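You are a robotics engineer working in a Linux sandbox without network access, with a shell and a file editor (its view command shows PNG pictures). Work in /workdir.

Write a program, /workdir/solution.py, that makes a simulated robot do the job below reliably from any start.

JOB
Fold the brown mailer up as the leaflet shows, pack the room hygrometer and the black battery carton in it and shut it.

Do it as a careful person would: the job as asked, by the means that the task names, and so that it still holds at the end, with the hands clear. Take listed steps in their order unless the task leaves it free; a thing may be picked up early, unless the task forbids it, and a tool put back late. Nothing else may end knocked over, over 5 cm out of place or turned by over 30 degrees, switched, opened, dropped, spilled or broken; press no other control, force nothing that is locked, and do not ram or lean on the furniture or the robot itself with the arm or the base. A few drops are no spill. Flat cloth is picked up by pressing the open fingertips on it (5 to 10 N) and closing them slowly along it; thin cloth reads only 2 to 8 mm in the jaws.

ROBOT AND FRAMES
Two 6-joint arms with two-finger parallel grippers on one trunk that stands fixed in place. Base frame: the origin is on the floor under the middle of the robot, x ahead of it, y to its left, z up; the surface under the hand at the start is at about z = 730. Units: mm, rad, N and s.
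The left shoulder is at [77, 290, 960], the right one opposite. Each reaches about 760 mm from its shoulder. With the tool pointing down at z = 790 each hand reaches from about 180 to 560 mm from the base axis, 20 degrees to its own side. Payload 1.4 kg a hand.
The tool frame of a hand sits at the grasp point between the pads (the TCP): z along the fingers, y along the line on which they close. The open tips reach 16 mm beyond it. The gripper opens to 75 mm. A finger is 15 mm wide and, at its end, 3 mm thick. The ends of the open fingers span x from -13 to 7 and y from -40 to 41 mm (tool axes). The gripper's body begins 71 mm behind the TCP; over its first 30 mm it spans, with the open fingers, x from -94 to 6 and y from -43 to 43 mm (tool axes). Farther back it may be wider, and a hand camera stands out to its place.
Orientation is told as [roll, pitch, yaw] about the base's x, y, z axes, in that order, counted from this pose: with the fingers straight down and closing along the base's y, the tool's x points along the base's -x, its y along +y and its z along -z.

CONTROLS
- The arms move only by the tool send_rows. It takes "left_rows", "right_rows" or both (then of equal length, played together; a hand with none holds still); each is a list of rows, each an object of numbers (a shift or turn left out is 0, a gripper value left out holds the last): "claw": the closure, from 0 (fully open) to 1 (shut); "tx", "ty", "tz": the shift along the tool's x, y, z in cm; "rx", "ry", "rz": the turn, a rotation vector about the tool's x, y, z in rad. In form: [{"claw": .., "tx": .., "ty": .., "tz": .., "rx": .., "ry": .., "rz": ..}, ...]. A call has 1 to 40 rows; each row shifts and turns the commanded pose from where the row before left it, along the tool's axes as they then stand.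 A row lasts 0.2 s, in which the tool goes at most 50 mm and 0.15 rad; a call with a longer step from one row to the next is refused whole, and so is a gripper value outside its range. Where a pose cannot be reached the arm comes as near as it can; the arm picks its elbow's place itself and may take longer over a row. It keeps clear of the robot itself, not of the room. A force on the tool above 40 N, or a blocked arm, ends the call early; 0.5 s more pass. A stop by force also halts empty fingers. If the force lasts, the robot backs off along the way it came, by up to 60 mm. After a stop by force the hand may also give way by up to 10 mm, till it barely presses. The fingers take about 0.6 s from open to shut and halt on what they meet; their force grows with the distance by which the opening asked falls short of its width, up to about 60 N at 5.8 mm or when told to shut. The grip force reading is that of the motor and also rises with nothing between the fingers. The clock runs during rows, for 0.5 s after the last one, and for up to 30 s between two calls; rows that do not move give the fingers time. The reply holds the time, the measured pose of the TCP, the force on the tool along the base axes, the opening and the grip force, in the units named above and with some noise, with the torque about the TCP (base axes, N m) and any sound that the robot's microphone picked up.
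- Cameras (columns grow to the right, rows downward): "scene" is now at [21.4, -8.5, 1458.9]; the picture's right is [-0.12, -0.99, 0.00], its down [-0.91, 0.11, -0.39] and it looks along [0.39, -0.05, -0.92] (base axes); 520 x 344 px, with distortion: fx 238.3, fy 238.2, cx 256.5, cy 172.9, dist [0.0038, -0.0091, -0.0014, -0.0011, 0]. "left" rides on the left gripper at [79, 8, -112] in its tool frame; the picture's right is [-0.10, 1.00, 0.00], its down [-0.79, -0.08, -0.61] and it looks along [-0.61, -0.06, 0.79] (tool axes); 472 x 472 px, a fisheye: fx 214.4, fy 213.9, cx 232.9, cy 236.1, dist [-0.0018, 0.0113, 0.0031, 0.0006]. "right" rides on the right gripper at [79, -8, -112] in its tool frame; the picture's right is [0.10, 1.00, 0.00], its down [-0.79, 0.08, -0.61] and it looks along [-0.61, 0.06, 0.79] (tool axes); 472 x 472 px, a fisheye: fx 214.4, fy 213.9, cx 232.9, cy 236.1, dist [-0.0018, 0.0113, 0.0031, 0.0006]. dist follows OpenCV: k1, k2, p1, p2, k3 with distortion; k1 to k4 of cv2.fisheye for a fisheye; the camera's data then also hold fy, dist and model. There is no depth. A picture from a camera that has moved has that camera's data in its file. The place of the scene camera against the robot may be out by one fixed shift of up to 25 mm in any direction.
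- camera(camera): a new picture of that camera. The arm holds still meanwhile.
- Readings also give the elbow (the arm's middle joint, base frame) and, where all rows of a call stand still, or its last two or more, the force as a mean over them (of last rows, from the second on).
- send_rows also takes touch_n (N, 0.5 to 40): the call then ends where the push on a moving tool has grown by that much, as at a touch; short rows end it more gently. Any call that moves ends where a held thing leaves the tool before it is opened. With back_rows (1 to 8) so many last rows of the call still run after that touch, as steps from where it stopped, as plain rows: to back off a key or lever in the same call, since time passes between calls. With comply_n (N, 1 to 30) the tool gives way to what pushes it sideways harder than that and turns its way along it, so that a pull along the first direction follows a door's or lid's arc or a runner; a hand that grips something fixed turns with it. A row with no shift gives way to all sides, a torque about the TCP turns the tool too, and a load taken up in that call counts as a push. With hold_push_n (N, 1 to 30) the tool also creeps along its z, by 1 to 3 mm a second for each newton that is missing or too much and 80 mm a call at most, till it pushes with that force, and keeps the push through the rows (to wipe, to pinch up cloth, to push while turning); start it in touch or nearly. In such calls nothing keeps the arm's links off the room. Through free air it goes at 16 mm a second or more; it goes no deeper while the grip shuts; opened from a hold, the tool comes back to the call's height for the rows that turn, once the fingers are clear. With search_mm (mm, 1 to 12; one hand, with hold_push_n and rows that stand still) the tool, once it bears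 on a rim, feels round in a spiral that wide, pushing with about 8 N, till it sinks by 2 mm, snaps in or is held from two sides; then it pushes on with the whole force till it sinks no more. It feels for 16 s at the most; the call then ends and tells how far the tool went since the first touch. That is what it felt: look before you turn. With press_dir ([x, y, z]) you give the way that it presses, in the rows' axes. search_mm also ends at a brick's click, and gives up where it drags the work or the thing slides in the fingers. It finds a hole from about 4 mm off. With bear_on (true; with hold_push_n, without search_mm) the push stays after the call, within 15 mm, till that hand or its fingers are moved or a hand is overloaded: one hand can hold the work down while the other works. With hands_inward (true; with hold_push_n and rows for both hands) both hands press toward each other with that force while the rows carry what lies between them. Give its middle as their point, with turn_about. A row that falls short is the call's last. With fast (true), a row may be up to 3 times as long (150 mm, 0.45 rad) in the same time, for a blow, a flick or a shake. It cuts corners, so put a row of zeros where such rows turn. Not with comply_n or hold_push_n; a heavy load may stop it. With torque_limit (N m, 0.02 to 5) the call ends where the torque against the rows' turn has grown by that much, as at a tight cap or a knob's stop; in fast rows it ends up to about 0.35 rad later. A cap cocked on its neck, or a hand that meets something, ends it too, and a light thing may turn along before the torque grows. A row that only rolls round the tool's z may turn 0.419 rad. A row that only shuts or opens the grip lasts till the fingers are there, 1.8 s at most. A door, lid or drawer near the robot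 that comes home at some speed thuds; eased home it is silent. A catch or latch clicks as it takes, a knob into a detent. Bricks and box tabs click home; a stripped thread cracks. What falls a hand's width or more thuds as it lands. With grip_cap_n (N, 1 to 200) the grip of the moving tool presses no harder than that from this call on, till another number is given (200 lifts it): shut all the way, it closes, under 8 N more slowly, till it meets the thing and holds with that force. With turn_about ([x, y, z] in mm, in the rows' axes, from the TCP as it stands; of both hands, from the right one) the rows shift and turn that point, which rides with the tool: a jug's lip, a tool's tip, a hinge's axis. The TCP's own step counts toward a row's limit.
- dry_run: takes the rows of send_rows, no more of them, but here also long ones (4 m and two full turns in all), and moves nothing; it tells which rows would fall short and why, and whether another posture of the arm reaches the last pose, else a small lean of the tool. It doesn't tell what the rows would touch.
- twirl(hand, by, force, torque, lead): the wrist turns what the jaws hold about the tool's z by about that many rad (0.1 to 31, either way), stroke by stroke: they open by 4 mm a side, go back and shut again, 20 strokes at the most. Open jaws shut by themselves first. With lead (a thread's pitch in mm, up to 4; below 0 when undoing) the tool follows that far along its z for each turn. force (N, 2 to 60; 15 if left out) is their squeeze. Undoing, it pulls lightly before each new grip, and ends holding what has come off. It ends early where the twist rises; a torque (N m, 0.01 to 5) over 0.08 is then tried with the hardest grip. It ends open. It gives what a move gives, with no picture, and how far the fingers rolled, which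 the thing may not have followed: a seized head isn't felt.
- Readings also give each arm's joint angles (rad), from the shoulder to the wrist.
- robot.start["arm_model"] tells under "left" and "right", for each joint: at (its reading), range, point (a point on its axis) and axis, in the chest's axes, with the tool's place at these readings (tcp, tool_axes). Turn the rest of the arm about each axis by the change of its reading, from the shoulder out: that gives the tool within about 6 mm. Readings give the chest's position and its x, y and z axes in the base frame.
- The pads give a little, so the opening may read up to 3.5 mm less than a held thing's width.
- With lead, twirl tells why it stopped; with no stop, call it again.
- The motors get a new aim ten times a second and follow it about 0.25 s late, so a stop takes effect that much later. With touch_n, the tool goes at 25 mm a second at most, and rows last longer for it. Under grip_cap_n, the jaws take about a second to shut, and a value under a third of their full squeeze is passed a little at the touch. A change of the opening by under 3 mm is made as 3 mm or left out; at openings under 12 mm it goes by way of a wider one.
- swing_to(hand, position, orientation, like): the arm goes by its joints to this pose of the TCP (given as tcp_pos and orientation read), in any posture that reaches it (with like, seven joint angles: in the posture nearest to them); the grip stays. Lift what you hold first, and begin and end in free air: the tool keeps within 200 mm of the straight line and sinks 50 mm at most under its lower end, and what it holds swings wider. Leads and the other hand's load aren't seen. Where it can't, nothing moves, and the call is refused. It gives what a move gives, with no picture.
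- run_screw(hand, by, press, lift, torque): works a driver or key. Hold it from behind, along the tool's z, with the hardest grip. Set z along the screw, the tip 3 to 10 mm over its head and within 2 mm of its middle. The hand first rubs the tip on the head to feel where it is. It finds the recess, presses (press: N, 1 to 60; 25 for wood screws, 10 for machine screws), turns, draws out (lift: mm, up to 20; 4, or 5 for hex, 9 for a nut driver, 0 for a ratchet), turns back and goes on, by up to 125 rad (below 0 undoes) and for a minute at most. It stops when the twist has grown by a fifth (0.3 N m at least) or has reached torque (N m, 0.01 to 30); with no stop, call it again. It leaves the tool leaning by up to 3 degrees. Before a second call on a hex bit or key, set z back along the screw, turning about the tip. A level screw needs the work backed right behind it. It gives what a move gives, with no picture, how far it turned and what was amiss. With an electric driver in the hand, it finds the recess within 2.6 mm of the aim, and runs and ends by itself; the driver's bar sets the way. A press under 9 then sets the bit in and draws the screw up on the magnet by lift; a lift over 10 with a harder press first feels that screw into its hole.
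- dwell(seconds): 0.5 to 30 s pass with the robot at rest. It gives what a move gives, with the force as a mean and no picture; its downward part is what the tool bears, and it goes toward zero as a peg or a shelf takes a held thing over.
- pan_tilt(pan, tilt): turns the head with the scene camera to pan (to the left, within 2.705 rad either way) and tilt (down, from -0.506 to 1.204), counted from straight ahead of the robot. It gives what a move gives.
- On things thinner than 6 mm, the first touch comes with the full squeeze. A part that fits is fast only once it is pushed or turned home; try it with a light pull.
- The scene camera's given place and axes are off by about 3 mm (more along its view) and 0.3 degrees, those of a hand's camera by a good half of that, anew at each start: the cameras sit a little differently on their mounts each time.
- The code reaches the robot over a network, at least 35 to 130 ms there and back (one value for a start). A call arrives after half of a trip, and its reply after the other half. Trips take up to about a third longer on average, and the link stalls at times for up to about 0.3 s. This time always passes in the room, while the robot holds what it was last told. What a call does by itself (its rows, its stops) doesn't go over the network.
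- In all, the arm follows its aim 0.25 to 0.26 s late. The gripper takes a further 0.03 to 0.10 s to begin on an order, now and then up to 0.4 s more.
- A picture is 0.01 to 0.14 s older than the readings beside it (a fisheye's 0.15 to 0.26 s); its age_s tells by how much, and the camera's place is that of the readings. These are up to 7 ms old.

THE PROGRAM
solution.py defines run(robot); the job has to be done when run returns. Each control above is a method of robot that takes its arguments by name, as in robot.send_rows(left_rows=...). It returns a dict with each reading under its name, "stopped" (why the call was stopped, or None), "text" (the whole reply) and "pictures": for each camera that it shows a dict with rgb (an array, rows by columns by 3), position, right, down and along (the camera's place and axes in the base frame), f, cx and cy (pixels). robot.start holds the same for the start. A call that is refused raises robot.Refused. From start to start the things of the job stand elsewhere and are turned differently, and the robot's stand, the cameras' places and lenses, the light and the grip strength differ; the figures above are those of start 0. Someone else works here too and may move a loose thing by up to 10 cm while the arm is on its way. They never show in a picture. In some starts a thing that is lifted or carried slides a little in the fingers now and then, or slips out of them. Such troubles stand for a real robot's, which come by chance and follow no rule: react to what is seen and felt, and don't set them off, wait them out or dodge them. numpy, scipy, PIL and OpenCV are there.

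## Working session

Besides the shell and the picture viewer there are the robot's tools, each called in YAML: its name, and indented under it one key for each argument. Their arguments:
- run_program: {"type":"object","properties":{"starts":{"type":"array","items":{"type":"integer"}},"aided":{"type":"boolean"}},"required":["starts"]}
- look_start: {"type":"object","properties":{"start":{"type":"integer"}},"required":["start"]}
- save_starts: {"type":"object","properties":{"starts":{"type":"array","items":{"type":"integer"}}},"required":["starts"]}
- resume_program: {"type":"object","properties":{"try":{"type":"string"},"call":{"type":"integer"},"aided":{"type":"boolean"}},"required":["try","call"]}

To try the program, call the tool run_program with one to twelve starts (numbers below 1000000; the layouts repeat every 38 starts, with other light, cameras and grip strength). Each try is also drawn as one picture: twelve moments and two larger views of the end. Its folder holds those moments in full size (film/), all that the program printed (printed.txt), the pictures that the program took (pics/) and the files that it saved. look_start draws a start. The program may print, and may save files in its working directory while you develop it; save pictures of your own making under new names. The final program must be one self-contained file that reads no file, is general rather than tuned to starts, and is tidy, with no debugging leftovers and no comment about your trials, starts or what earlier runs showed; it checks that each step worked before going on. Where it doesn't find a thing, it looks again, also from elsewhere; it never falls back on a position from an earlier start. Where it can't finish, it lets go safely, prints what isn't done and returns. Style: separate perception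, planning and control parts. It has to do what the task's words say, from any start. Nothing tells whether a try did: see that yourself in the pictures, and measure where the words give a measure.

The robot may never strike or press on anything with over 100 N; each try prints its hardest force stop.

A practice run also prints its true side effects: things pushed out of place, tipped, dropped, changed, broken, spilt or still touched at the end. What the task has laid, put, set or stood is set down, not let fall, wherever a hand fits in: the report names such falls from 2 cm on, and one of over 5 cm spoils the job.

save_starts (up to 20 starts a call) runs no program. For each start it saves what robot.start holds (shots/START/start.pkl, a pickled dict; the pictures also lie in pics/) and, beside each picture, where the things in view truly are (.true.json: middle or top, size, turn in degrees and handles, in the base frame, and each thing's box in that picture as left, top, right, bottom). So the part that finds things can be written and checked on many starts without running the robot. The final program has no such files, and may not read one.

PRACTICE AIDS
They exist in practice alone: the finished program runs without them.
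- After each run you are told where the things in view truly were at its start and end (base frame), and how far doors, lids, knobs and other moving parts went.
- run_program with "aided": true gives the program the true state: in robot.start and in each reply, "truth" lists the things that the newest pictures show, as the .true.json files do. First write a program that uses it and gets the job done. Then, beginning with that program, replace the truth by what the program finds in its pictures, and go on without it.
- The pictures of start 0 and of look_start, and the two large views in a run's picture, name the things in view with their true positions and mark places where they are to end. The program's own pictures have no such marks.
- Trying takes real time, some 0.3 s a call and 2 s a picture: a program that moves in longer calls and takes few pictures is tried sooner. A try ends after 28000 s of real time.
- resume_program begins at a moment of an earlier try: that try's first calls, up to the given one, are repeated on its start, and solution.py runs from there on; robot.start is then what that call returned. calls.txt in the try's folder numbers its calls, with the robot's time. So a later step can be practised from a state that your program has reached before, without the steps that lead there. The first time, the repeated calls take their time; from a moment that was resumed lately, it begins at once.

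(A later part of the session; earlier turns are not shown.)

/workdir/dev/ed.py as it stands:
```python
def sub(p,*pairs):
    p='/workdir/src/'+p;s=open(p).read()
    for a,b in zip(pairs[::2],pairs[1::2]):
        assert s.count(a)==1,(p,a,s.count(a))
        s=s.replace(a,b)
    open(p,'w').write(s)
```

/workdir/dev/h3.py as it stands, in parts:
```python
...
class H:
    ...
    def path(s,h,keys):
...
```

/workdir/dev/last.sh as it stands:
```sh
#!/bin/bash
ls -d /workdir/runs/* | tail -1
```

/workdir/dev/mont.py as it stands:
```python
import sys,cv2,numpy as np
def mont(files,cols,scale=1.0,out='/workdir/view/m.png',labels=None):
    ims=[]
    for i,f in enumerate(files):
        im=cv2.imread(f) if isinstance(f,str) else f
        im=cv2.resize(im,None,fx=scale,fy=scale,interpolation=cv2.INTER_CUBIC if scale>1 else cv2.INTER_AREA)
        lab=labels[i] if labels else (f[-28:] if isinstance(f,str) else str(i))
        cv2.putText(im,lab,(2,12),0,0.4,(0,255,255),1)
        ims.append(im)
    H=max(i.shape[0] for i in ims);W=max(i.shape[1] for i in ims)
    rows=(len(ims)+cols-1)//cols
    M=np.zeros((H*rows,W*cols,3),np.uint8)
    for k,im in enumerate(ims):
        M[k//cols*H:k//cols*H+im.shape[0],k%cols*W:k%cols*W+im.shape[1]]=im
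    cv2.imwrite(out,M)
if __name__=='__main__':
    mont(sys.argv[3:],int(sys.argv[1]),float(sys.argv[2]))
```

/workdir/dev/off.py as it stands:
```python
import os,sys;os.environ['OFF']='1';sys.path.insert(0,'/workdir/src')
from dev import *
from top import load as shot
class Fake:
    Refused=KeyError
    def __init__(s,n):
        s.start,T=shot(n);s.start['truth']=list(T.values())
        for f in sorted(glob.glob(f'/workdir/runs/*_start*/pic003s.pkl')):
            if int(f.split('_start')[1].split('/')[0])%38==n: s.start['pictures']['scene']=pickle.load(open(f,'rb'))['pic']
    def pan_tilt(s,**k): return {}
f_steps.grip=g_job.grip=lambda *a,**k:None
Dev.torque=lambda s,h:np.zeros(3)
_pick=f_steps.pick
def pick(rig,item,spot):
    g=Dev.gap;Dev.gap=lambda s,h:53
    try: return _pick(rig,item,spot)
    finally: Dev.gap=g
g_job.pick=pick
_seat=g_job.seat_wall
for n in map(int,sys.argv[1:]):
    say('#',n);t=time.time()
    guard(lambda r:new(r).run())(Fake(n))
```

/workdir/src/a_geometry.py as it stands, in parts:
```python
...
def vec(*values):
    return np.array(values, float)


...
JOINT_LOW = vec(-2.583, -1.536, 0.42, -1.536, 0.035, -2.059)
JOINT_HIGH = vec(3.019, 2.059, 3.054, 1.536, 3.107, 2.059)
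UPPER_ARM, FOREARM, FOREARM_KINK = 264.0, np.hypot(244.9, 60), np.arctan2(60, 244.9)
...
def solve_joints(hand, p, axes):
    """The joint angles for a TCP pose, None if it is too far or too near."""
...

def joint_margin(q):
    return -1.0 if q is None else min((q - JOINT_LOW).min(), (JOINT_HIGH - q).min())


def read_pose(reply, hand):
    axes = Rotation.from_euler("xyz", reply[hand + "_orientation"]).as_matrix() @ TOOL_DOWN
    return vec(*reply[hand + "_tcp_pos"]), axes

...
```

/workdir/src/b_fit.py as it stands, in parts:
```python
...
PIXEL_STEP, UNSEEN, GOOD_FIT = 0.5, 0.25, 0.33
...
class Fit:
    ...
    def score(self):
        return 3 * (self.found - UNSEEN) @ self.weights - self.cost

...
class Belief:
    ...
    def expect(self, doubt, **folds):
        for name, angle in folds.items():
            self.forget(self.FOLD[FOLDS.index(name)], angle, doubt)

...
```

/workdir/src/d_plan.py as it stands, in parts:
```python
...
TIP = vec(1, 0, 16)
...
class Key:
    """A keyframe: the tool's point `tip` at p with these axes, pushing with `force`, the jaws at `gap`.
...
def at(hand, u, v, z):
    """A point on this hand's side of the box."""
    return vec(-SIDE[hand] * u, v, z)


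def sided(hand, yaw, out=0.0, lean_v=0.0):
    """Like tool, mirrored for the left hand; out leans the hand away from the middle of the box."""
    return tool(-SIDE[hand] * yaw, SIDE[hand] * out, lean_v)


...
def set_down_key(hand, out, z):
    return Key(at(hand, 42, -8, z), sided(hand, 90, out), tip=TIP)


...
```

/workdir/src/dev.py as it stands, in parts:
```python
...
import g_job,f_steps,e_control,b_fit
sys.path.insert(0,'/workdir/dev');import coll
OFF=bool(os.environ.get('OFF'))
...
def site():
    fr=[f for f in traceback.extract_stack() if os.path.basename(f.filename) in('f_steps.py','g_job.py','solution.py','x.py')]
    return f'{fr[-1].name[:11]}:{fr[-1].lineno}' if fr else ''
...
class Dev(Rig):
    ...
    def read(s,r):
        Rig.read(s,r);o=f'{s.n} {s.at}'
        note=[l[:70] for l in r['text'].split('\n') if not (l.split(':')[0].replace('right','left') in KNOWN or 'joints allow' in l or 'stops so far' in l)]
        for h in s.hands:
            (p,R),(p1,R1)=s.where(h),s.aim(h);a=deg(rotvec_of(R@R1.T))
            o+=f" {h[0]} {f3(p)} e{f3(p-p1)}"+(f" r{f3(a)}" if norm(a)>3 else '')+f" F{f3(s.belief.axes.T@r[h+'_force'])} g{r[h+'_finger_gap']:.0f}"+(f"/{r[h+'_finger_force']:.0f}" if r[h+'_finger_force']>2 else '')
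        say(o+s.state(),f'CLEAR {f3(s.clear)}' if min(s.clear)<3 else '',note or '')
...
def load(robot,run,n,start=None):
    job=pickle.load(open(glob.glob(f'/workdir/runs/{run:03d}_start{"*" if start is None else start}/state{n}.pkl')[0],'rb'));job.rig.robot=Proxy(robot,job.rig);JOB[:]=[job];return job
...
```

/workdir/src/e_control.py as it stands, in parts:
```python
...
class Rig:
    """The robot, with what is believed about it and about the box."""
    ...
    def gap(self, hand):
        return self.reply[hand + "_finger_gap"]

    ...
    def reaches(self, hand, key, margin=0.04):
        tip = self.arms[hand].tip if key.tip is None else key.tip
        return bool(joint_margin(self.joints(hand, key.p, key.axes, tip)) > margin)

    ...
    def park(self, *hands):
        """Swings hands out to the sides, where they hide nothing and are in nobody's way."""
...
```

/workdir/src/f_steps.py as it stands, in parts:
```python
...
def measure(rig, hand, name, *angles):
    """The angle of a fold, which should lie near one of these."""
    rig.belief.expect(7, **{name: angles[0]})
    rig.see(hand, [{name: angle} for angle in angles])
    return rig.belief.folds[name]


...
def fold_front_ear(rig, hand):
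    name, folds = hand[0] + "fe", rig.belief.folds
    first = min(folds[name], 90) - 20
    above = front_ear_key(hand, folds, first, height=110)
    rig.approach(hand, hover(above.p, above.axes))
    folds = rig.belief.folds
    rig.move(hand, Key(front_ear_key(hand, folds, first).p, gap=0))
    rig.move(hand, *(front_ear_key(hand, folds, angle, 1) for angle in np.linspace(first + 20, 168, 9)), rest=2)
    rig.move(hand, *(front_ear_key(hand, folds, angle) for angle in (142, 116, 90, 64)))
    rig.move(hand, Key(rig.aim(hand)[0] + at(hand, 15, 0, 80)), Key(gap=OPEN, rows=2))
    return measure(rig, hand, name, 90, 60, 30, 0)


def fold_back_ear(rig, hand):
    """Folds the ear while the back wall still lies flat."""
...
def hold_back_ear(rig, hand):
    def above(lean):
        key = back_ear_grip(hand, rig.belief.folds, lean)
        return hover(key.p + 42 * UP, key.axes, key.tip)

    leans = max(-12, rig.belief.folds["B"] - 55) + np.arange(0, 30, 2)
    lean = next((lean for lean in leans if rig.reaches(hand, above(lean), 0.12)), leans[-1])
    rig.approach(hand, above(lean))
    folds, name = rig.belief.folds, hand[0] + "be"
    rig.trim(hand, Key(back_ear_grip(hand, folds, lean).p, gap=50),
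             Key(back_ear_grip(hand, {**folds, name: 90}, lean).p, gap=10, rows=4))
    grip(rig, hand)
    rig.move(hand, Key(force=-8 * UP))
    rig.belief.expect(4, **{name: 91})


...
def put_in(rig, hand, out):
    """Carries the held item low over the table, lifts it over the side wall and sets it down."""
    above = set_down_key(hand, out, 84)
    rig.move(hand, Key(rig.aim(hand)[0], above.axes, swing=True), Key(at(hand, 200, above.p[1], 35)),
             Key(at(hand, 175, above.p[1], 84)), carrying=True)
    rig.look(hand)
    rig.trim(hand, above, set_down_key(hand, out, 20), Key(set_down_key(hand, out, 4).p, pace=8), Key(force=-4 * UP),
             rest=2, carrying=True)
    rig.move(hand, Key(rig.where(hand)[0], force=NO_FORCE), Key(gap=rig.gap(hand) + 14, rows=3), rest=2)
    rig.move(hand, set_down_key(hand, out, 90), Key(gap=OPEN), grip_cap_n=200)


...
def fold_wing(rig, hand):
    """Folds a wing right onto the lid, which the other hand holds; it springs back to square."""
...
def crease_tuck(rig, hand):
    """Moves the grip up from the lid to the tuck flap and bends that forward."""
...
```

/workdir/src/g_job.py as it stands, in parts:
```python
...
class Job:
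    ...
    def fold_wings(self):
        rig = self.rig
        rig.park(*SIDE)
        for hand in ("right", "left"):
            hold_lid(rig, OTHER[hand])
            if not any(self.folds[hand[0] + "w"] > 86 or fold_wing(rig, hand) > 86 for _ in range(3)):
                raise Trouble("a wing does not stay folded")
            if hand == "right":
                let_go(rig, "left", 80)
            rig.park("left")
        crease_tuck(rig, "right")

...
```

```bash
cd /workdir; tail -32 runs/074_start24/log.txt | cut -c1-190; echo; grep -n "mark\|EXC\|BAD\|place\|SPOT" runs/074_start33/log.txt | cut -c1-150; tail -12 runs/074_start33/log.txt | cut -c1-190
```

```text
95 hold_front:127 r 75,-75,93 e3,-2,-2 F0,0,1 g74 box2,4,2,y-0   
96 LOOK r q0.56 c2 n120 tip 75,-77,94 box3,4,2,y-1 
97 hold_front:128 r 72,-74,28 e0,-1,0 F-1,0,2 g60 box3,4,2,y-1   
98 hold_front:129 r 70,-66,31 e-2,1,3 F1,-3,0 g2/58 box3,6,2,y-1 F=89 lo=0  
99 hold_front:131 r 70,-68,29 e-2,-1,1 F-2,0,12 g2/58 box3,6,2,y-1   
   better_plac:20 place 390,20,-90 cost 0+0 here 393,20,-89 0+0 edge 212
100 fold_front_:174 l -146,-91,108 e-1,-3,-3 F-1,0,1 g75 box3,6,2,y-1   
101 LOOK l q0.50 c1 n119 tip -149,-94,107 box3,4,2,y-1 
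102 fold_front_:176 l -147,-91,21 e-1,-5,-3 F0,0,0 g0/43 box3,4,2,y0   
103 fold_front_:177 l -66,-49,23 e-4,4,0 F1,5,-1 g0/43 box3,4,2,y0 lfe=172  
104 fold_front_:178 l -129,-30,21 e-1,-2,-2 F1,3,-3 g0/43 box3,4,2,y0 lfe=91  
105 fold_front_:179 l -143,-28,104 e0,0,1 F0,1,-2 g75 box3,4,2,y0   
106 LOOK l q0.56 c2 n113 s86,79,78,83 tip -141,-27,104 box4,4,2,y0  lfe~91(91)
107 reach_under:161 l -191,90,54 e-2,-2,-2 F2,-5,0 g75 box4,4,2,y0   
108 LOOK l q0.56 c3 n126 tip -191,87,50 box5,4,2,y0 
109 reach_under:162 l -192,92,48 e1,1,3 F1,-3,1 g0/45 box5,4,2,y0   
110 reach_under:164 l -196,92,23 e2,0,1 F2,-5,2 g0/45 box5,4,2,y0   
111 reach_under:165 r 78,-68,36 e0,1,3 F-3,2,3 g2/58 box7,4,17,y0,t8 ro=8  
112 reach_under:166 l -142,88,7 e1,-4,-4 F-2,5,-3 g0/44 box8,4,17,y0,t8   
113 reach_under:167 r 73,-70,29 e0,-1,1 F1,-1,10 g2/58 box9,4,2,y-1 lbe=28 ro=1  
114 fold_back_e:192 l -63,89,9 e4,-3,-5 F0,-1,3 g0/44 box9,5,1,y-1 lbe=167  
115 fold_back_e:194 l -133,89,100 e2,-1,0 F1,-2,-2 g75 box9,5,2,y-1 lbe=87  
116 LOOK l q0.51 c6 n120 s74,64,64,68 tip -137,86,102 box8,5,2,y-1  lbe~86(87)
   better_plac:20 place 400,20,-90 cost 0+0 here 396,21,-89 0+0 edge 212
117 leave_front:138 r 73,-75,102 e0,4,4 F1,0,-2 g75 box7,5,2,y-1 F=78  
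118 LOOK r q0.61 c2 n114 tip 67,-75,103 box3,5,2,y-1  F~78(78)
== mark 118 first_wall 396,17,-89 t207
119 first_wall:80 l -461,-123,241 e2,-2,2 F-1,3,1 g75 box3,5,2,y-1   
120 hold_back_e:206 r 113,90,84 e2,-1,0 F3,-7,0 g75 box3,5,2,y-1   
121 LOOK r q0.23 BAD c9 n126 tip 113,90,84 box3,5,2,y-1 
121 LOOK r q0.53 c19 n125 tip 116,77,77 box7,-12,2,y0 
EXC Trouble('the right hand cannot reach [105.  90.  43.]') ['run:5', 'run:160', 'first_wall:81', 'hold_back_ear:208', 'trim:169', 'move:163', 'play:121', 'plan:109', 'reach:99']

1:== mark 0 survey 0,0,0 t0
4:== mark 3 raise_front 313,34,-85 t3
5:   raise_front:46 place 360,60,-90 cost 0+0 here 313,34,-85 80+116 edge 189
6:   raise_front:46 place 360,60,-95 cost 0+1 here 313,34,-85 54+70 edge 189
7:   better_plac:20 place 360,60,-90 cost 0+0 here 313,34,-85 80+116 edge 189
16:   better_plac:20 place 360,60,-90 cost 0+0 here 349,57,-88 3+6 edge 192
25:   better_plac:20 place 360,60,-90 cost 0+0 here 357,60,-89 0+0 edge 192
27:== mark 20   pinch_front 357,60,-89 t32
40:   better_plac:20 place 360,60,-90 cost 0+0 here 363,59,-89 2+0 edge 192
42:== mark 33   pinch_front 363,59,-89 t55
56:== mark 46 first_ears 360,61,-90 t82
65:   better_plac:20 place 360,60,-90 cost 0+0 here 360,60,-90 1+0 edge 192
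85:   better_plac:20 place 350,60,-90 cost 0+0 here 356,65,-90 0+0 edge 188
88:== mark 75 second_ears 359,65,-89 t140
95:   better_plac:20 place 350,60,-90 cost 0+0 here 360,65,-88 2+0 edge 188
113:   better_plac:20 place 350,60,-90 cost 0+0 here 360,67,-88 2+0 edge 188
116:== mark 100 first_wall 361,60,-88 t192
129:   better_plac:20 place 370,60,-90 cost 0+0 here 366,59,-88 0+0 edge 188
135:== mark 117   clamp_ears 365,64,-89 t227
154:== mark 135   roll_wall 360,59,-91 t258
170:== mark 150   seat_wall 360,60,-91 t285
178:== mark 157 second_wall 360,55,-90 t300
183:   better_plac:20 place 360,60,-90 cost 0+0 here 362,55,-90 0+0 edge 188
184:== mark 161   roll_wall 362,55,-90 t306
200:== mark 176   seat_wall 363,52,-89 t332
208:   better_plac:20 place 380,60,-90 cost 0+0 here 365,54,-89 0+2 edge 188
211:== mark 185 pack_hygrometer 366,51,-89 t349
213:187 SPOT s ometer s0.79 336,428,-174 off 1,-4,y1
216:190 SPOT l ometer s0.85 334,434,-174 off -1,2,y1
219:193 SPOT l ometer s0.80 332,434,-176 off -3,2,y-1
224:== mark 197   put_in 366,51,-89 t371
232:205 SPOT l ometer s0.58 348,84,92 off -15,-13,y-89
233:== mark 205 pack_carton 366,52,-90 t388
235:207 SPOT s carton s0.78 340,-244,-122 off -5,-1,y0
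238:210 SPOT r carton s0.79 344,-244,-120 off -1,-1,y2
241:213 SPOT r carton s0.73 342,-244,-122 off -3,-1,y0
246:== mark 217   put_in 366,52,-90 t410
253:224 SPOT r carton s0.67 360,-7,2 off -4,-1,y1
254:== mark 224 fold_wings 366,51,-90 t425
260:== mark 229   fold_wing 367,51,-90 t441
273:== mark 241   fold_wing 372,41,-88 t474
280:== mark 247   fold_wing 376,41,-88 t491
287:== mark 253   fold_wing 375,39,-90 t506
294:EXC Trouble('a wing does not stay folded') ['run:5', 'run:160', 'fold_wings:132']
250 fold_wing:375 l -141,68,149 e-1,-2,0 F0,0,2 g0/42 box1,2,2,y-0   
251 fold_wing:376 l -61,64,155 e-4,7,6 F-2,-6,0 g0/42 box0,4,2,y-2 lw=172  
252 fold_wing:378 l -151,10,214 e-1,0,4 F0,0,-1 g75 box1,2,2,y-0 lw=98  
253 LOOK l q0.62 c1 n51 s39,36,43,39 tip -152,7,214 box0,1,2,y1  rw~88(93) lw~28(98)
== mark 253   fold_wing 375,39,-90 t506
254 fold_wing:373 l -188,73,194 e1,1,-4 F2,-2,0 g75 box0,1,2,y1   
255 LOOK l q0.64 c0 n32 tip -188,74,194 box0,2,2,y1  rw~88(93) lw~28(98)
256 fold_wing:375 l -140,70,146 e0,-3,-2 F0,1,1 g0/45 box0,2,2,y1   
257 fold_wing:376 l -59,62,152 e-2,3,2 F-3,-7,0 g0/45 box-1,4,2,y-0 lw=172  
258 fold_wing:378 l -149,9,213 e1,-1,3 F1,-1,-2 g75 box0,3,2,y1 lw=101  
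259 LOOK l q0.65 c0 n46 s39,34,43,37 tip -148,9,213 box0,2,2,y0  rw~89(93) lw~28(101)
EXC Trouble('a wing does not stay folded') ['run:5', 'run:160', 'fold_wings:132']
```

```bash
cd /workdir; sed -n 211,282p runs/074_start33/log.txt | cut -c1-170; python3 dev/mont.py 2 0.7 runs/074_start33/fit235r.jpg runs/074_start33/fit253l.jpg runs/074_start33/fit254*.jpg runs/074_start33/fit255l.jpg runs/074_start33/fit231r.jpg 2>&1 | tail -1; ls runs/074_start33/fit2[2-5]*
```

```text
== mark 185 pack_hygrometer 366,51,-89 t349
186 pack:109 l -428,-89,236 e2,0,-4 F3,-2,-1 g75 r 529,-107,238 e0,-3,-3 F-3,-2,-1 g75 box-2,4,1,y-1   
187 SPOT s ometer s0.79 336,428,-174 off 1,-4,y1
188 pick:328 l -378,-28,77 e-1,-3,-3 F0,-1,2 g75 box-2,4,1,y-1   
189 pick:329 l -378,-24,82 e-1,0,2 F-1,3,-1 g75 box-2,4,1,y-1   
190 SPOT l ometer s0.85 334,434,-174 off -1,2,y1
191 pick:328 l -381,-34,36 e2,-7,-4 F0,0,1 g75 box-2,4,1,y-1  [spacer -596,209,13,y-1]  
192 pick:329 l -385,-22,42 e-2,4,2 F0,-1,0 g75 box-2,4,1,y-1   
193 SPOT l ometer s0.80 332,434,-176 off -3,2,y-1
194 pick:337 l -384,-29,1 e-1,-1,-1 F0,-1,9 g75 box-2,4,1,y-1   
195 pick:340 l -385,-24,4 e-2,4,2 F0,0,-2 g75 box-2,4,1,y-1   
196 pick:341 l -386,-21,6 e-3,7,3 F0,0,0 g54/16 box-2,4,1,y-1  [ometer -382,-19,10,y-87]  
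197 pick:342 l -385,-22,38 e-2,6,2 F-1,-1,-2 g54/16 box-2,4,1,y-1  [ometer -381,-20,43,y-87]  
== mark 197   put_in 366,51,-89 t371
198 put_in:351 l -292,-22,33 e0,-4,-2 F0,1,-2 g54/16 box-2,4,1,y-1  [ometer -295,-17,39,y89,t1]  
199 put_in:351 l -173,-8,83 e2,0,-1 F-1,0,-2 g54/16 box-2,4,1,y-1  [ometer -176,-4,90,y90,t1]  
200 LOOK l q0.83 c1 n19 tip -172,-7,84 box-1,4,1,y-1 
201 put_in:354 l -42,-10,4 e0,-2,0 F0,1,10 g54/10 box12,2,1,y-2 L=-6 [ometer -46,-3,13,y89]  ['the left forearm leant on something, up to 13 N']
202 put_in:356 l -43,-9,4 e0,1,1 F1,3,0 g68 box12,2,2,y-2 L=-4  
203 put_in:357 l -44,-7,93 e-2,1,3 F0,-1,-2 g75 box13,4,1,y-1 L=-1  
204 LOOK l q0.48 c6 n47 tip -43,-9,93 box13,4,1,y-0 
205 SPOT l ometer s0.58 348,84,92 off -15,-13,y-89
== mark 205 pack_carton 366,52,-90 t388
206 pack:109 l -430,-93,240 e-1,-1,0 F1,0,0 g75 r 531,-100,240 e0,-2,0 F-2,-3,-2 g75 box13,4,1,y-0   
207 SPOT s carton s0.78 340,-244,-122 off -5,-1,y0
208 pick:328 r 298,-32,77 e1,-5,-3 F0,0,2 g75 box13,4,1,y-0  [spacer -598,71,13,y-0]  
209 pick:329 r 295,-25,80 e-1,2,0 F0,-1,-2 g75 box13,4,1,y-0   
210 SPOT r carton s0.79 344,-244,-120 off -1,-1,y2
211 pick:328 r 297,-31,37 e1,-8,-3 F0,0,2 g75 box13,4,1,y-0   
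212 pick:329 r 295,-16,42 e-1,7,2 F0,-2,1 g75 box13,4,1,y-0   
213 SPOT r carton s0.73 342,-244,-122 off -3,-1,y0
214 pick:337 r 298,-34,0 e2,-9,-2 F0,1,5 g75 box13,4,1,y-0   
215 pick:340 r 294,-17,7 e-2,8,5 F-1,1,-3 g75 box13,4,1,y-0   
216 pick:341 r 294,-14,8 e-2,11,6 F0,1,0 g52/8 box13,4,1,y-0  [carton 288,-17,9,y-30]  
217 pick:342 r 296,-22,37 e0,3,2 F0,-1,-3 g52/8 box13,4,1,y-0  [carton 290,-26,38,y-31,t1]  
== mark 217   put_in 366,52,-90 t410
218 put_in:351 r 176,-9,84 e1,-1,0 F1,0,-3 g52/7 box13,4,1,y-0  [carton 185,-4,86,y92,t2]  
219 LOOK r q0.64 c4 n16 tip 173,-13,85 box13,3,1,y-1 
220 put_in:354 r 46,-12,7 e4,-4,3 F0,2,9 g52/10 box12,3,1,y-2 L=-4 [carton 57,-3,11,y90]  
221 put_in:356 r 49,-13,7 e3,-1,0 F-2,3,0 g66 box12,3,1,y-2 L=-2  
222 put_in:357 r 44,-8,88 e2,0,-2 F0,0,-2 g75 box12,3,1,y-2   
223 LOOK r q0.45 c2 n32 tip 45,-6,87 box11,4,1,y-1 
224 SPOT r carton s0.67 360,-7,2 off -4,-1,y1
== mark 224 fold_wings 366,51,-90 t425
225 fold_wings:128 l -430,-95,238 e-1,-1,-2 F1,-2,-2 g75 r 531,-101,240 e1,0,1 F-1,0,-2 g75 box11,4,1,y-1   
226 hold_lid:362 l -146,71,246 e1,1,-4 F0,-3,-2 g75 box11,4,1,y-1   
227 LOOK l q0.62 c4 n37 tip -146,67,247 box11,3,1,y-1 
228 hold_lid:363 l -73,68,173 e-1,-2,-3 F-2,-1,3 g2/58 box11,3,1,y-1 L=1  
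229 hold_lid:365 l -74,66,171 e-2,-4,-5 F-1,-1,11 g2/58 box11,3,1,y-1   
== mark 229   fold_wing 367,51,-90 t441
230 fold_wing:373 r 182,89,196 e0,-3,-2 F0,-3,-1 g75 box11,4,2,y-1   
231 LOOK r q0.77 c5 n37 tip 180,90,197 box11,4,2,y-1 
232 fold_wing:375 r 134,92,147 e1,0,-1 F0,1,2 g0/41 box11,4,2,y-1   
233 fold_wing:376 r 54,69,157 e-2,11,8 F3,-7,-1 g0/40 box15,10,2,y3 lw=-2 rw=172 [ometer -41,1,13,y95] [carton 61,7,12,y94]  
234 fold_wing:378 r 152,11,212 e2,1,2 F-1,0,-1 g75 box14,8,2,y2 rw=93  
235 LOOK r q0.68 c7 n50 s44,38,42,36 tip 144,0,212 box6,3,2,y0  rw~87(93)
236 let_go:24 l -136,70,236 e-1,0,3 F0,0,-2 g75 box6,2,1,y0  [carton 52,-4,11,y91]  
237 fold_wings:135 l -440,-82,240 e0,3,0 F0,0,-1 g75 box6,2,1,y0   
238 hold_lid:362 r 148,73,250 e1,2,1 F-1,-5,-2 g75 box6,2,1,y0   
239 LOOK r q0.83 c2 n39 tip 146,72,251 box4,2,1,y-0  rw~88(93)
240 hold_lid:363 r 74,67,173 e2,-2,-3 F1,0,3 g2/58 box4,2,1,y-0   
241 hold_lid:365 r 76,65,170 e4,-3,-6 F0,1,15 g2/58 box4,2,2,y-0   
== mark 241   fold_wing 372,41,-88 t474
242 fold_wing:373 l -184,93,195 e-2,2,-3 F2,-4,0 g75 box4,2,2,y-0   
243 LOOK l q0.88 c2 n31 tip -186,89,195 box4,0,2,y0  rw~88(93)
244 fold_wing:375 l -135,85,147 e-2,-5,-2 F0,-1,1 g0/40 box4,0,2,y0   
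245 fold_wing:376 l -61,61,158 e-4,4,9 F-2,-5,-1 g0/40 box2,3,2,y-2 lw=172 [ometer -56,-2,13,y89]  
246 fold_wing:378 l -148,8,210 e2,-2,0 F1,1,-2 g75 box2,2,2,y-2 lw=93  
247 LOOK l q0.67 c1 n44 s39,34,44,35 tip -148,7,211 box2,0,2,y-2  rw~88(93) lw~30(93)
== mark 247   fold_wing 376,41,-88 t491
248 fold_wing:373 l -186,68,195 e3,-1,-4 F2,-4,-1 g75 box2,0,2,y-1   
249 LOOK l q0.64 c1 n33 tip -187,69,195 box1,2,2,y-0  rw~88(93) lw~30(93)

runs/074_start33/fit223r.jpg
runs/074_start33/fit227l.jpg
runs/074_start33/fit231r.jpg
runs/074_start33/fit235r.jpg
runs/074_start33/fit239r.jpg
runs/074_start33/fit243l.jpg
runs/074_start33/fit247l.jpg
runs/074_start33/fit249l.jpg
runs/074_start33/fit253l.jpg
runs/074_start33/fit255l.jpg
runs/074_start33/fit259l.jpg
```

```bash
cd /workdir; D=runs/074_start33; python3 dev/mont.py 2 0.7 $D/fit235r.jpg $D/fit247l.jpg $D/fit249l.jpg $D/fit223r.jpg; grep -h "leant" -r runs/*/log.txt | grep -o "\['the.*" | sort | uniq -c
```

```text
      1 ['the left forearm leant on something, up to 13 N']
```

View /workdir/view/m.png

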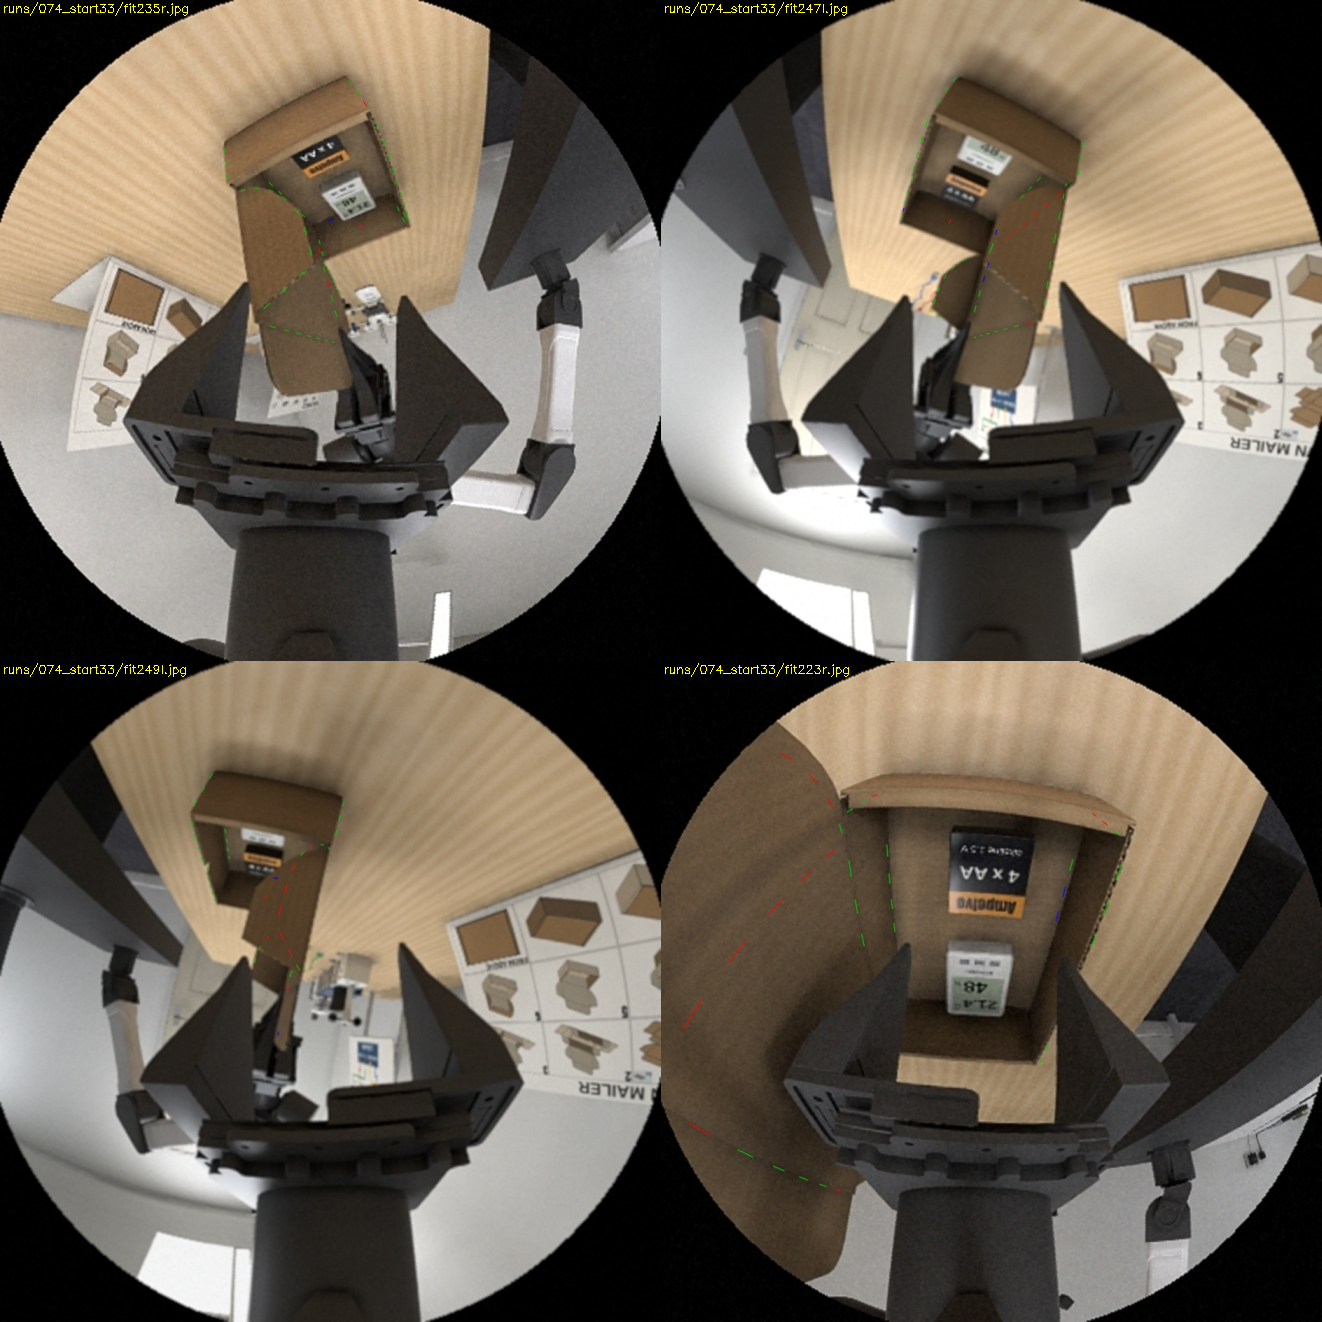

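```bash
cd /workdir; ls -l --time-style=full-iso runs/074_start33/{pic003s.pkl,pic259l.pkl,film.png} runs/074_start24/{pic003s.pkl,pic121r.pkl} | cut -c24-; python3 - <<'E'
import sys;sys.path.insert(0,'/workdir/dev')
from ed import sub
sub('a_geometry.py','''def joint_margin(q):
    return -1.0 if q is None else min((q - JOINT_LOW).min(), (JOINT_HIGH - q).min())
''','''def joint_margin(q):
    """How far the joints are from their limits, in rad; 200 mm of reach left in the elbow count as 1."""
    if q is None:
        return -1.0
    stretched, span = np.sqrt(UPPER_ARM**2 + FOREARM**2 + 2 * UPPER_ARM * FOREARM * np.cos(vec(JOINT_LOW[2], q[2]) - FOREARM_KINK))
    return min((q - JOINT_LOW).min(), (JOINT_HIGH - q).min(), (stretched - span) / 200)
''')
sub('b_fit.py',"return 3 * (self.found - UNSEEN) @ self.weights - self.cost","return 3 * (self.found - 0.4) @ self.weights - self.cost")
sub('d_plan.py',"Key(at(hand, 42, -8, z), sided(hand, 90, out), tip=TIP)","Key(at(hand, 42, -7, z), sided(hand, 90, out, 6), tip=TIP)")
sub('f_steps.py',"rig.gap(hand) + 14","rig.gap(hand) + 10",'''    return measure(rig, hand, name, 90, 60, 30, 0)


def lid_angle''','''    return measure(rig, hand, name, 92, 0)


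def lid_angle''',"rig.reaches(hand, above(lean), 0.12)","rig.reaches(hand, above(lean), 0.1)")
sub('g_job.py','> 86 or fold_wing(rig, hand) > 86','> 80 or fold_wing(rig, hand) > 80')
sub('dev.py',"        Rig.read(s,r);o=f'{s.n} {s.at}'\n","""        Rig.read(s,r);o=f'{s.n} {s.at}'
        with open('joints.pkl','ab') as f:
            for h in s.hands: A=s.arms[h];pickle.dump((s.n,s.at,h,A.wanted,A.loaded,A.drift,A.q,A.force,r[h+'_force'],solve_joints(h,*A.command)),f)
""")
E
V=1 python3 dev/off.py 24 33 2>&1 | cut -c1-200
```

```text
t  567802 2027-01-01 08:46:53.728741723 +0000 runs/074_start24/pic003s.pkl
t  701526 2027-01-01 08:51:15.443708948 +0000 runs/074_start24/pic121r.pkl
t 1457651 1970-01-01 00:00:00.000000000 +0000 runs/074_start33/film.png
t  567870 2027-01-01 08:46:53.747169551 +0000 runs/074_start33/pic003s.pkl
t  702039 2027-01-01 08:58:53.178534935 +0000 runs/074_start33/pic259l.pkl
# 24
== survey 0,0,0
== raise_front 359,28,-87
   raise_front:46 place 370,20,-85 cost 0+0 here 359,28,-87 17+0 edge 208
   raise_front:46 place 370,20,-95 cost 0+0 here 359,28,-87 2+30 edge 208
   better_plac:20 place 370,20,-85 cost 0+0 here 359,28,-87 17+0 edge 208
   better_plac:20 place 370,20,-85 cost 0+0 here 370,20,-85 0+0 edge 208
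==   pinch_front 370,20,-85
   better_plac:20 place 370,20,-85 cost 0+0 here 370,20,-85 0+0 edge 208
==   pinch_front 370,20,-85
== first_ears 370,20,-85
   better_plac:20 place 370,20,-90 cost 0+0 here 370,20,-85 0+0 edge 208
   better_plac:20 place 370,20,-90 cost 0+0 here 370,20,-85 0+2 edge 208
== second_ears 370,20,-85
   better_plac:20 place 370,20,-90 cost 0+0 here 370,20,-85 0+2 edge 208
   better_plac:20 place 370,20,-90 cost 0+0 here 370,20,-85 0+0 edge 208
== first_wall 370,20,-85
   better_plac:20 place 370,20,-90 cost 0+0 here 370,20,-85 0+1 edge 208
==   clamp_ears 370,20,-85
==   roll_wall 370,20,-85
==   seat_wall 370,20,-85
== second_wall 370,20,-85
   better_plac:20 place 370,20,-90 cost 0+0 here 370,20,-85 0+1 edge 208
==   roll_wall 370,20,-85
==   seat_wall 370,20,-85
   better_plac:20 place 390,20,-90 cost 0+0 here 370,20,-85 0+3 edge 208
== pack_hygrometer 370,20,-85
==   put_in 370,20,-85
== pack_carton 370,20,-85
==   put_in 370,20,-85
== fold_wings 370,20,-85
==   fold_wing 370,20,-85
==   fold_wing 370,20,-85
==   crease_tuck 370,20,-85
== shut 370,20,-85
==   close_lid 370,20,-85
END 201 lt=0 lo=0 li=0 lfe=-0 lbe=0 rfe=-0 rt=0 ro=0 ri=0 rbe=0 F=0 B=-0
# 33
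== survey 0,0,0
== raise_front 316,45,-85
   raise_front:46 place 360,100,-90 cost 0+0 here 316,45,-85 75+103 edge 192
   raise_front:46 place 360,60,-95 cost 0+1 here 316,45,-85 51+61 edge 192
   better_plac:20 place 360,100,-90 cost 0+0 here 316,45,-85 75+103 edge 192
   better_plac:20 place 360,100,-90 cost 0+0 here 360,100,-90 0+0 edge 192
==   pinch_front 360,100,-90
   better_plac:20 place 360,100,-90 cost 0+0 here 360,100,-90 0+0 edge 192
==   pinch_front 360,100,-90
== first_ears 360,100,-90
   better_plac:20 place 360,100,-90 cost 0+0 here 360,100,-90 0+0 edge 192
   better_plac:20 place 360,100,-90 cost 0+0 here 360,100,-90 0+0 edge 192
== second_ears 360,100,-90
   better_plac:20 place 360,100,-90 cost 0+0 here 360,100,-90 0+0 edge 192
   better_plac:20 place 350,80,-90 cost 0+0 here 360,100,-90 0+10 edge 192
   better_plac:20 place 350,80,-90 cost 0+0 here 350,80,-90 0+0 edge 192
== first_wall 350,80,-90
   better_plac:20 place 350,80,-90 cost 0+0 here 350,80,-90 0+0 edge 192
==   clamp_ears 350,80,-90
==   roll_wall 350,80,-90
==   seat_wall 350,80,-90
== second_wall 350,80,-90
   better_plac:20 place 350,80,-90 cost 0+0 here 350,80,-90 0+0 edge 192
==   roll_wall 350,80,-90
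==   seat_wall 350,80,-90
   better_plac:20 place 390,80,-90 cost 0+0 here 350,80,-90 0+4 edge 192
== pack_hygrometer 350,80,-90
==   put_in 350,80,-90
== pack_carton 350,80,-90
==   put_in 350,80,-90
== fold_wings 350,80,-90
==   fold_wing 350,80,-90
==   fold_wing 350,80,-90
==   crease_tuck 350,80,-90
== shut 350,80,-90
==   close_lid 350,80,-90
END 204 lt=0 lo=0 li=0 rfe=-0 lbe=0 ro=0 F=0 rt=0 lfe=-0 ri=0 rbe=0 lw=0
```

```bash
cd /workdir; cat > solution.py <<'E'
import sys; sys.path.insert(0,'/workdir/src')
from dev import *
@guard
def run(robot):
    job=load(robot,74,247,33);rig=job.rig;rig.belief.expect(3,lw=93)
    rig.park('left');g_job.crease_tuck(rig,'right');job.done=[t for _,t in job.STAGES[:-1]];job.run()
E
```

```text
(no output)
```

resume_program:
  try: "074_start33"
  call: 247
  aided: true

```text
start 33: the program ran to its end; ended at 546 s after 31 calls; force stops 0; side effects: none; picture: runs/075_start33/film.png
truly, at the start (base frame, mm): brown mailer middle [316.0, 45.0, 731.0], turned -85.0 degrees; room hygrometer middle [335.0, 432.0, 740.0], turned -175.0 degrees; brown mailer inside top [320.0, 45.0, 733.0], turned -85.0 degrees; black battery carton middle [345.0, -243.0, 738.0], turned -122.0 degrees; brown mailer left wall top middle [299.0, 219.0, 731.0], turned to 0.0 degrees (shut 90.0, open 0.0); brown mailer left outer wall middle [303.0, 184.0, 731.0], turned to 0.0 degrees (shut 90.0, open 0.0); brown mailer left inner wall middle [296.0, 253.0, 731.0], turned to 0.0 degrees (shut 90.0, open 0.0); brown mailer right front ear middle [233.0, -98.0, 731.0], turned to -0.0 degrees (shut 90.0, open 0.0); brown mailer left back ear middle [400.0, 188.0, 731.0], turned to 0.0 degrees (shut 90.0, open 0.0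); brown mailer right outer wall middle [329.0, -94.0, 731.0], turned to 0.0 degrees (shut 90.0, open 0.0); brown mailer front wall middle [219.0, 36.0, 731.0], turned to 0.0 degrees (shut 90.0, open 0.0); brown mailer right wall top middle [333.0, -129.0, 731.0], turned to 0.0 degrees (shut 90.0, open 0.0); brown mailer left front ear middle [207.0, 170.0, 731.0], turned to -0.0 degrees (shut 90.0, open 0.0); brown mailer right inner wall middle [336.0, -163.0, 731.0], turned to 0.0 degrees (shut 90.0, open 0.0); brown mailer right back ear middle [425.0, -80.0, 731.0], turned to 0.0 degrees (shut 90.0, open 0.0); brown mailer left lid wing middle [500.0, 184.0, 731.0], turned to 0.0 degrees (shut 90.0, open 0.0)
truly, at the end (base frame, mm): brown mailer middle [456.0, 51.0, 731.0], turned -89.0 degrees; room hygrometer middle [443.0, 109.0, 743.0], turned 2.0 degrees; brown mailer inside top [460.0, 51.0, 733.0], turned -89.0 degrees; black battery carton middle [444.0, 4.0, 741.0], turned 2.0 degrees; brown mailer tuck flap middle [399.0, 50.0, 890.0], turned to 24.8 degrees (shut 90.0, open 0.0); brown mailer front wall middle [389.0, 50.0, 763.0], turned to 89.5 degrees (shut 90.0, open 0.0); brown mailer lid middle [473.0, 52.0, 838.0], turned to 46.5 degrees (shut 90.0, open 0.0); brown mailer right lid wing middle [458.0, -44.0, 822.0], turned to 93.2 degrees (shut 90.0, open 0.0); brown mailer left lid wing middle [454.0, 147.0, 822.0], turned to 92.1 degrees (shut 90.0, open 0.0); brown mailer right front ear middle [421.0, -55.0, 762.0], turned to 89.6 degrees (shut 90.0, open 0.0); brown mailer right wall top middle [458.0, -54.0, 795.0], turned to 80.6 degrees (shut 90.0, open 0.0); brown mailer left wall top middle [454.0, 156.0, 795.0], turned to 81.5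 degrees (shut 90.0, open 0.0); brown mailer right inner wall middle [458.0, -50.0, 765.0], turned to 98.6 degrees (shut 90.0, open 0.0); brown mailer right outer wall middle [458.0, -57.0, 763.0], turned to 89.6 degrees (shut 90.0, open 0.0); brown mailer left inner wall middle [454.0, 153.0, 764.0], turned to 97.7 degrees (shut 90.0, open 0.0); brown mailer left outer wall middle [454.0, 160.0, 763.0], turned to 89.6 degrees (shut 90.0, open 0.0)
truly, parts that move: brown mailer left wall top turns from 90 (shut) to 0 (open) degrees: 0 at the start, 0 to 98.4 on the way, 81.5 at the end; brown mailer left outer wall turns from 90 (shut) to 0 (open) degrees: 0 at the start, 0 to 90.4 on the way, 89.6 at the end; brown mailer left inner wall turns from 90 (shut) to 0 (open) degrees: 0 at the start, 0 to 104.6 on the way, 97.7 at the end; brown mailer right front ear turns from 90 (shut) to 0 (open) degrees: -0 at the start, -6.6 to 172 on the way, 89.6 at the end; brown mailer left back ear turns from 90 (shut) to 0 (open) degrees: 0 at the start, 0 to 161 on the way, 89.6 at the end; brown mailer right outer wall turns from 90 (shut) to 0 (open) degrees: 0 at the start, 0 to 90.4 on the way, 89.6 at the end; brown mailer front wall turns from 90 (shut) to 0 (open) degrees: 0 at the start, 0 to 140.3 on the way, 89.5 at the end; brown mailer right wall top turns from 90 (shut) to 0 (open) degrees: 0 at the start, 0 to 99.3 on the way, 80.6 at the end
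```

```bash
cd /workdir; cat $(sh dev/last.sh)/log.txt | cut -c1-190
```

```text
248 run:6 l -439,-94,241 e3,-1,1 F0,0,-3 g75 box2,0,2,y-1   
== mark 248   crease_tuck 376,41,-88 t495
249 crease_tuck:392 r 72,67,175 e0,0,0 F0,1,-1 g24 box2,0,1,y-1   
250 crease_tuck:393 r 31,65,225 e1,-4,-5 F1,-5,-3 g2/58 box2,3,13,y0,t5 L=-2 [ometer -56,-5,20,y91,t5] [carton 47,-4,26,y91,t5]  
251 crease_tuck:395 r 38,9,147 e8,-18,-55 r-10,-4,2 F0,0,2 g2/58 box-5,70,9,y2,t4 B=91 L=59 T=8 [ometer -63,58,16,y93,t4] [carton 40,62,22,y93,t4]  
252 crease_tuck:396 r 33,34,213 e3,-5,-9 F2,-3,-2 g2/58 box-7,68,20,y-1,t13 L=24 T=4 [ometer -65,56,27,y91,t13] [carton 38,57,30,y91,t13]  
253 let_go:24 r 73,2,265 e-2,-1,3 F-3,1,2 g75 box-8,65,1,y-1 L=30 T=1 [ometer -66,55,13,y90] [carton 38,54,11,y90]  
== mark 253 shut 376,41,-88 t512
254 wedge_tuck:409 r 3,41,251 e2,-1,-3 F1,-6,-2 g75 box-8,65,1,y-1   
255 LOOK r q0.38 c2 n30 tip 2,34,251 box-10,59,1,y0  L~-1(30) T~48(1) rw~88(93)
256 wedge_tuck:411 r -1,42,222 e-1,-2,-1 F0,1,1 g75 box-10,59,1,y0   
257 wedge_tuck:414 r 6,12,198 e6,1,-10 F-2,4,1 g66 box-10,59,1,y0 L=40  
258 wedge_tuck:414 r 4,-4,184 e4,1,-10 F-1,4,0 g69 box-10,59,1,y0 L=47  
259 wedge_tuck:414 r 0,-3,187 e0,2,1 F2,-4,0 g65 box-10,59,1,y0   
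260 wedge_tuck:414 r -1,-3,178 e-1,0,0 F2,-4,0 g59 box-10,59,1,y0   
261 wedge_tuck:414 r -1,0,171 e-1,0,1 F1,-4,1 g51 box-10,59,1,y0 L=49  
262 wedge_tuck:414 r 0,5,163 e0,0,0 F2,-4,0 g41 box-10,59,1,y0   
263 wedge_tuck:416 r -1,6,166 e-1,1,3 F0,-2,-2 g41 box-10,59,1,y0   
== mark 263   close_lid 381,41,-89 t526
264 close_lid:424 r 3,-5,155 e3,-1,-2 F-1,5,1 g41 box-10,59,1,y0 L=55  
265 close_lid:424 r 1,-23,142 e1,-3,0 F-2,4,1 g41 box-10,59,1,y0 L=62  
266 close_lid:424 r 2,-38,123 e2,-6,-3 F-2,4,0 g41 box-10,60,1,y0 L=70  
267 close_lid:424 r 3,-48,104 e3,-7,-5 F-2,3,0 g41 box-10,60,1,y0 L=77  
268 close_lid:424 r 2,-49,91 e2,-2,2 F3,-1,7 g41 box-10,60,1,y0 T=14  
269 close_lid:424 r -1,-51,77 e-1,-2,4 F2,0,5 g41 box-9,65,8,y-2,t5 T=27 [ometer -68,55,18,y89,t5] [carton 36,51,17,y89,t5]  
270 close_lid:424 r -1,-52,62 e-1,-2,4 F1,-1,6 g41 box-10,64,14,y-2,t11 T=43 [ometer -68,53,24,y89,t11] [carton 36,50,22,y89,t11]  
271 close_lid:427 r 1,-31,86 e1,-7,-7 F3,-2,2 g75 box-9,66,1,y-2 T=20 [ometer -68,56,13,y89] [carton 36,53,11,y89]  
272 close_lid:430 r 0,-33,80 e1,-5,-5 F0,1,5 g75 box-10,66,1,y-2 T=29  
273 close_lid:430 r -1,-34,74 e0,-5,-1 F1,-1,8 g75 box-10,66,3,y-2,t1 T=39  
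274 close_lid:430 r 0,-35,63 e0,-6,-3 F1,-1,8 g75 box-10,66,1,y-2 T=52  
275 close_lid:430 r 37,-72,20 e38,-43,-46 r-9,-7,-1 F1,-1,1 g75 box-8,72,1,y0 B=89 L=73 T=32 [ometer -67,60,13,y91] [carton 38,60,11,y91]  
276 close_lid:431 r -4,-27,152 e-4,-2,2 F-1,-1,-2 g75 box-9,75,1,y0 L=46 T=25  
277 LOOK r q0.31 BAD c1 n42 s-12,-12,-18,-10 tip -4,-27,152 box-9,75,1,y0  L~90(46) T~90(25) rw~88(93)
277 LOOK r q0.31 BAD c1 n42 s-12,-11,-17,-10 tip -4,-27,152 box-9,75,1,y0  L~90(46) T~90(25) rw~88(93)
278 LOOK s q0.59 c0 n8 s0,4,4,3 at 402,38,-88 box-11,54,1,y-1  L~54(46) T~90(25) rw~89(93)
278 LOOK r q0.39 c1 n42 s-4,-9,-2,-3 tip -8,-56,152 box-17,46,1,y3  L~55(46) T~87(25) rw~89(93)
EXC Trouble('the lid does not stay shut') ['run:6', 'run:160', 'shut:141']
```

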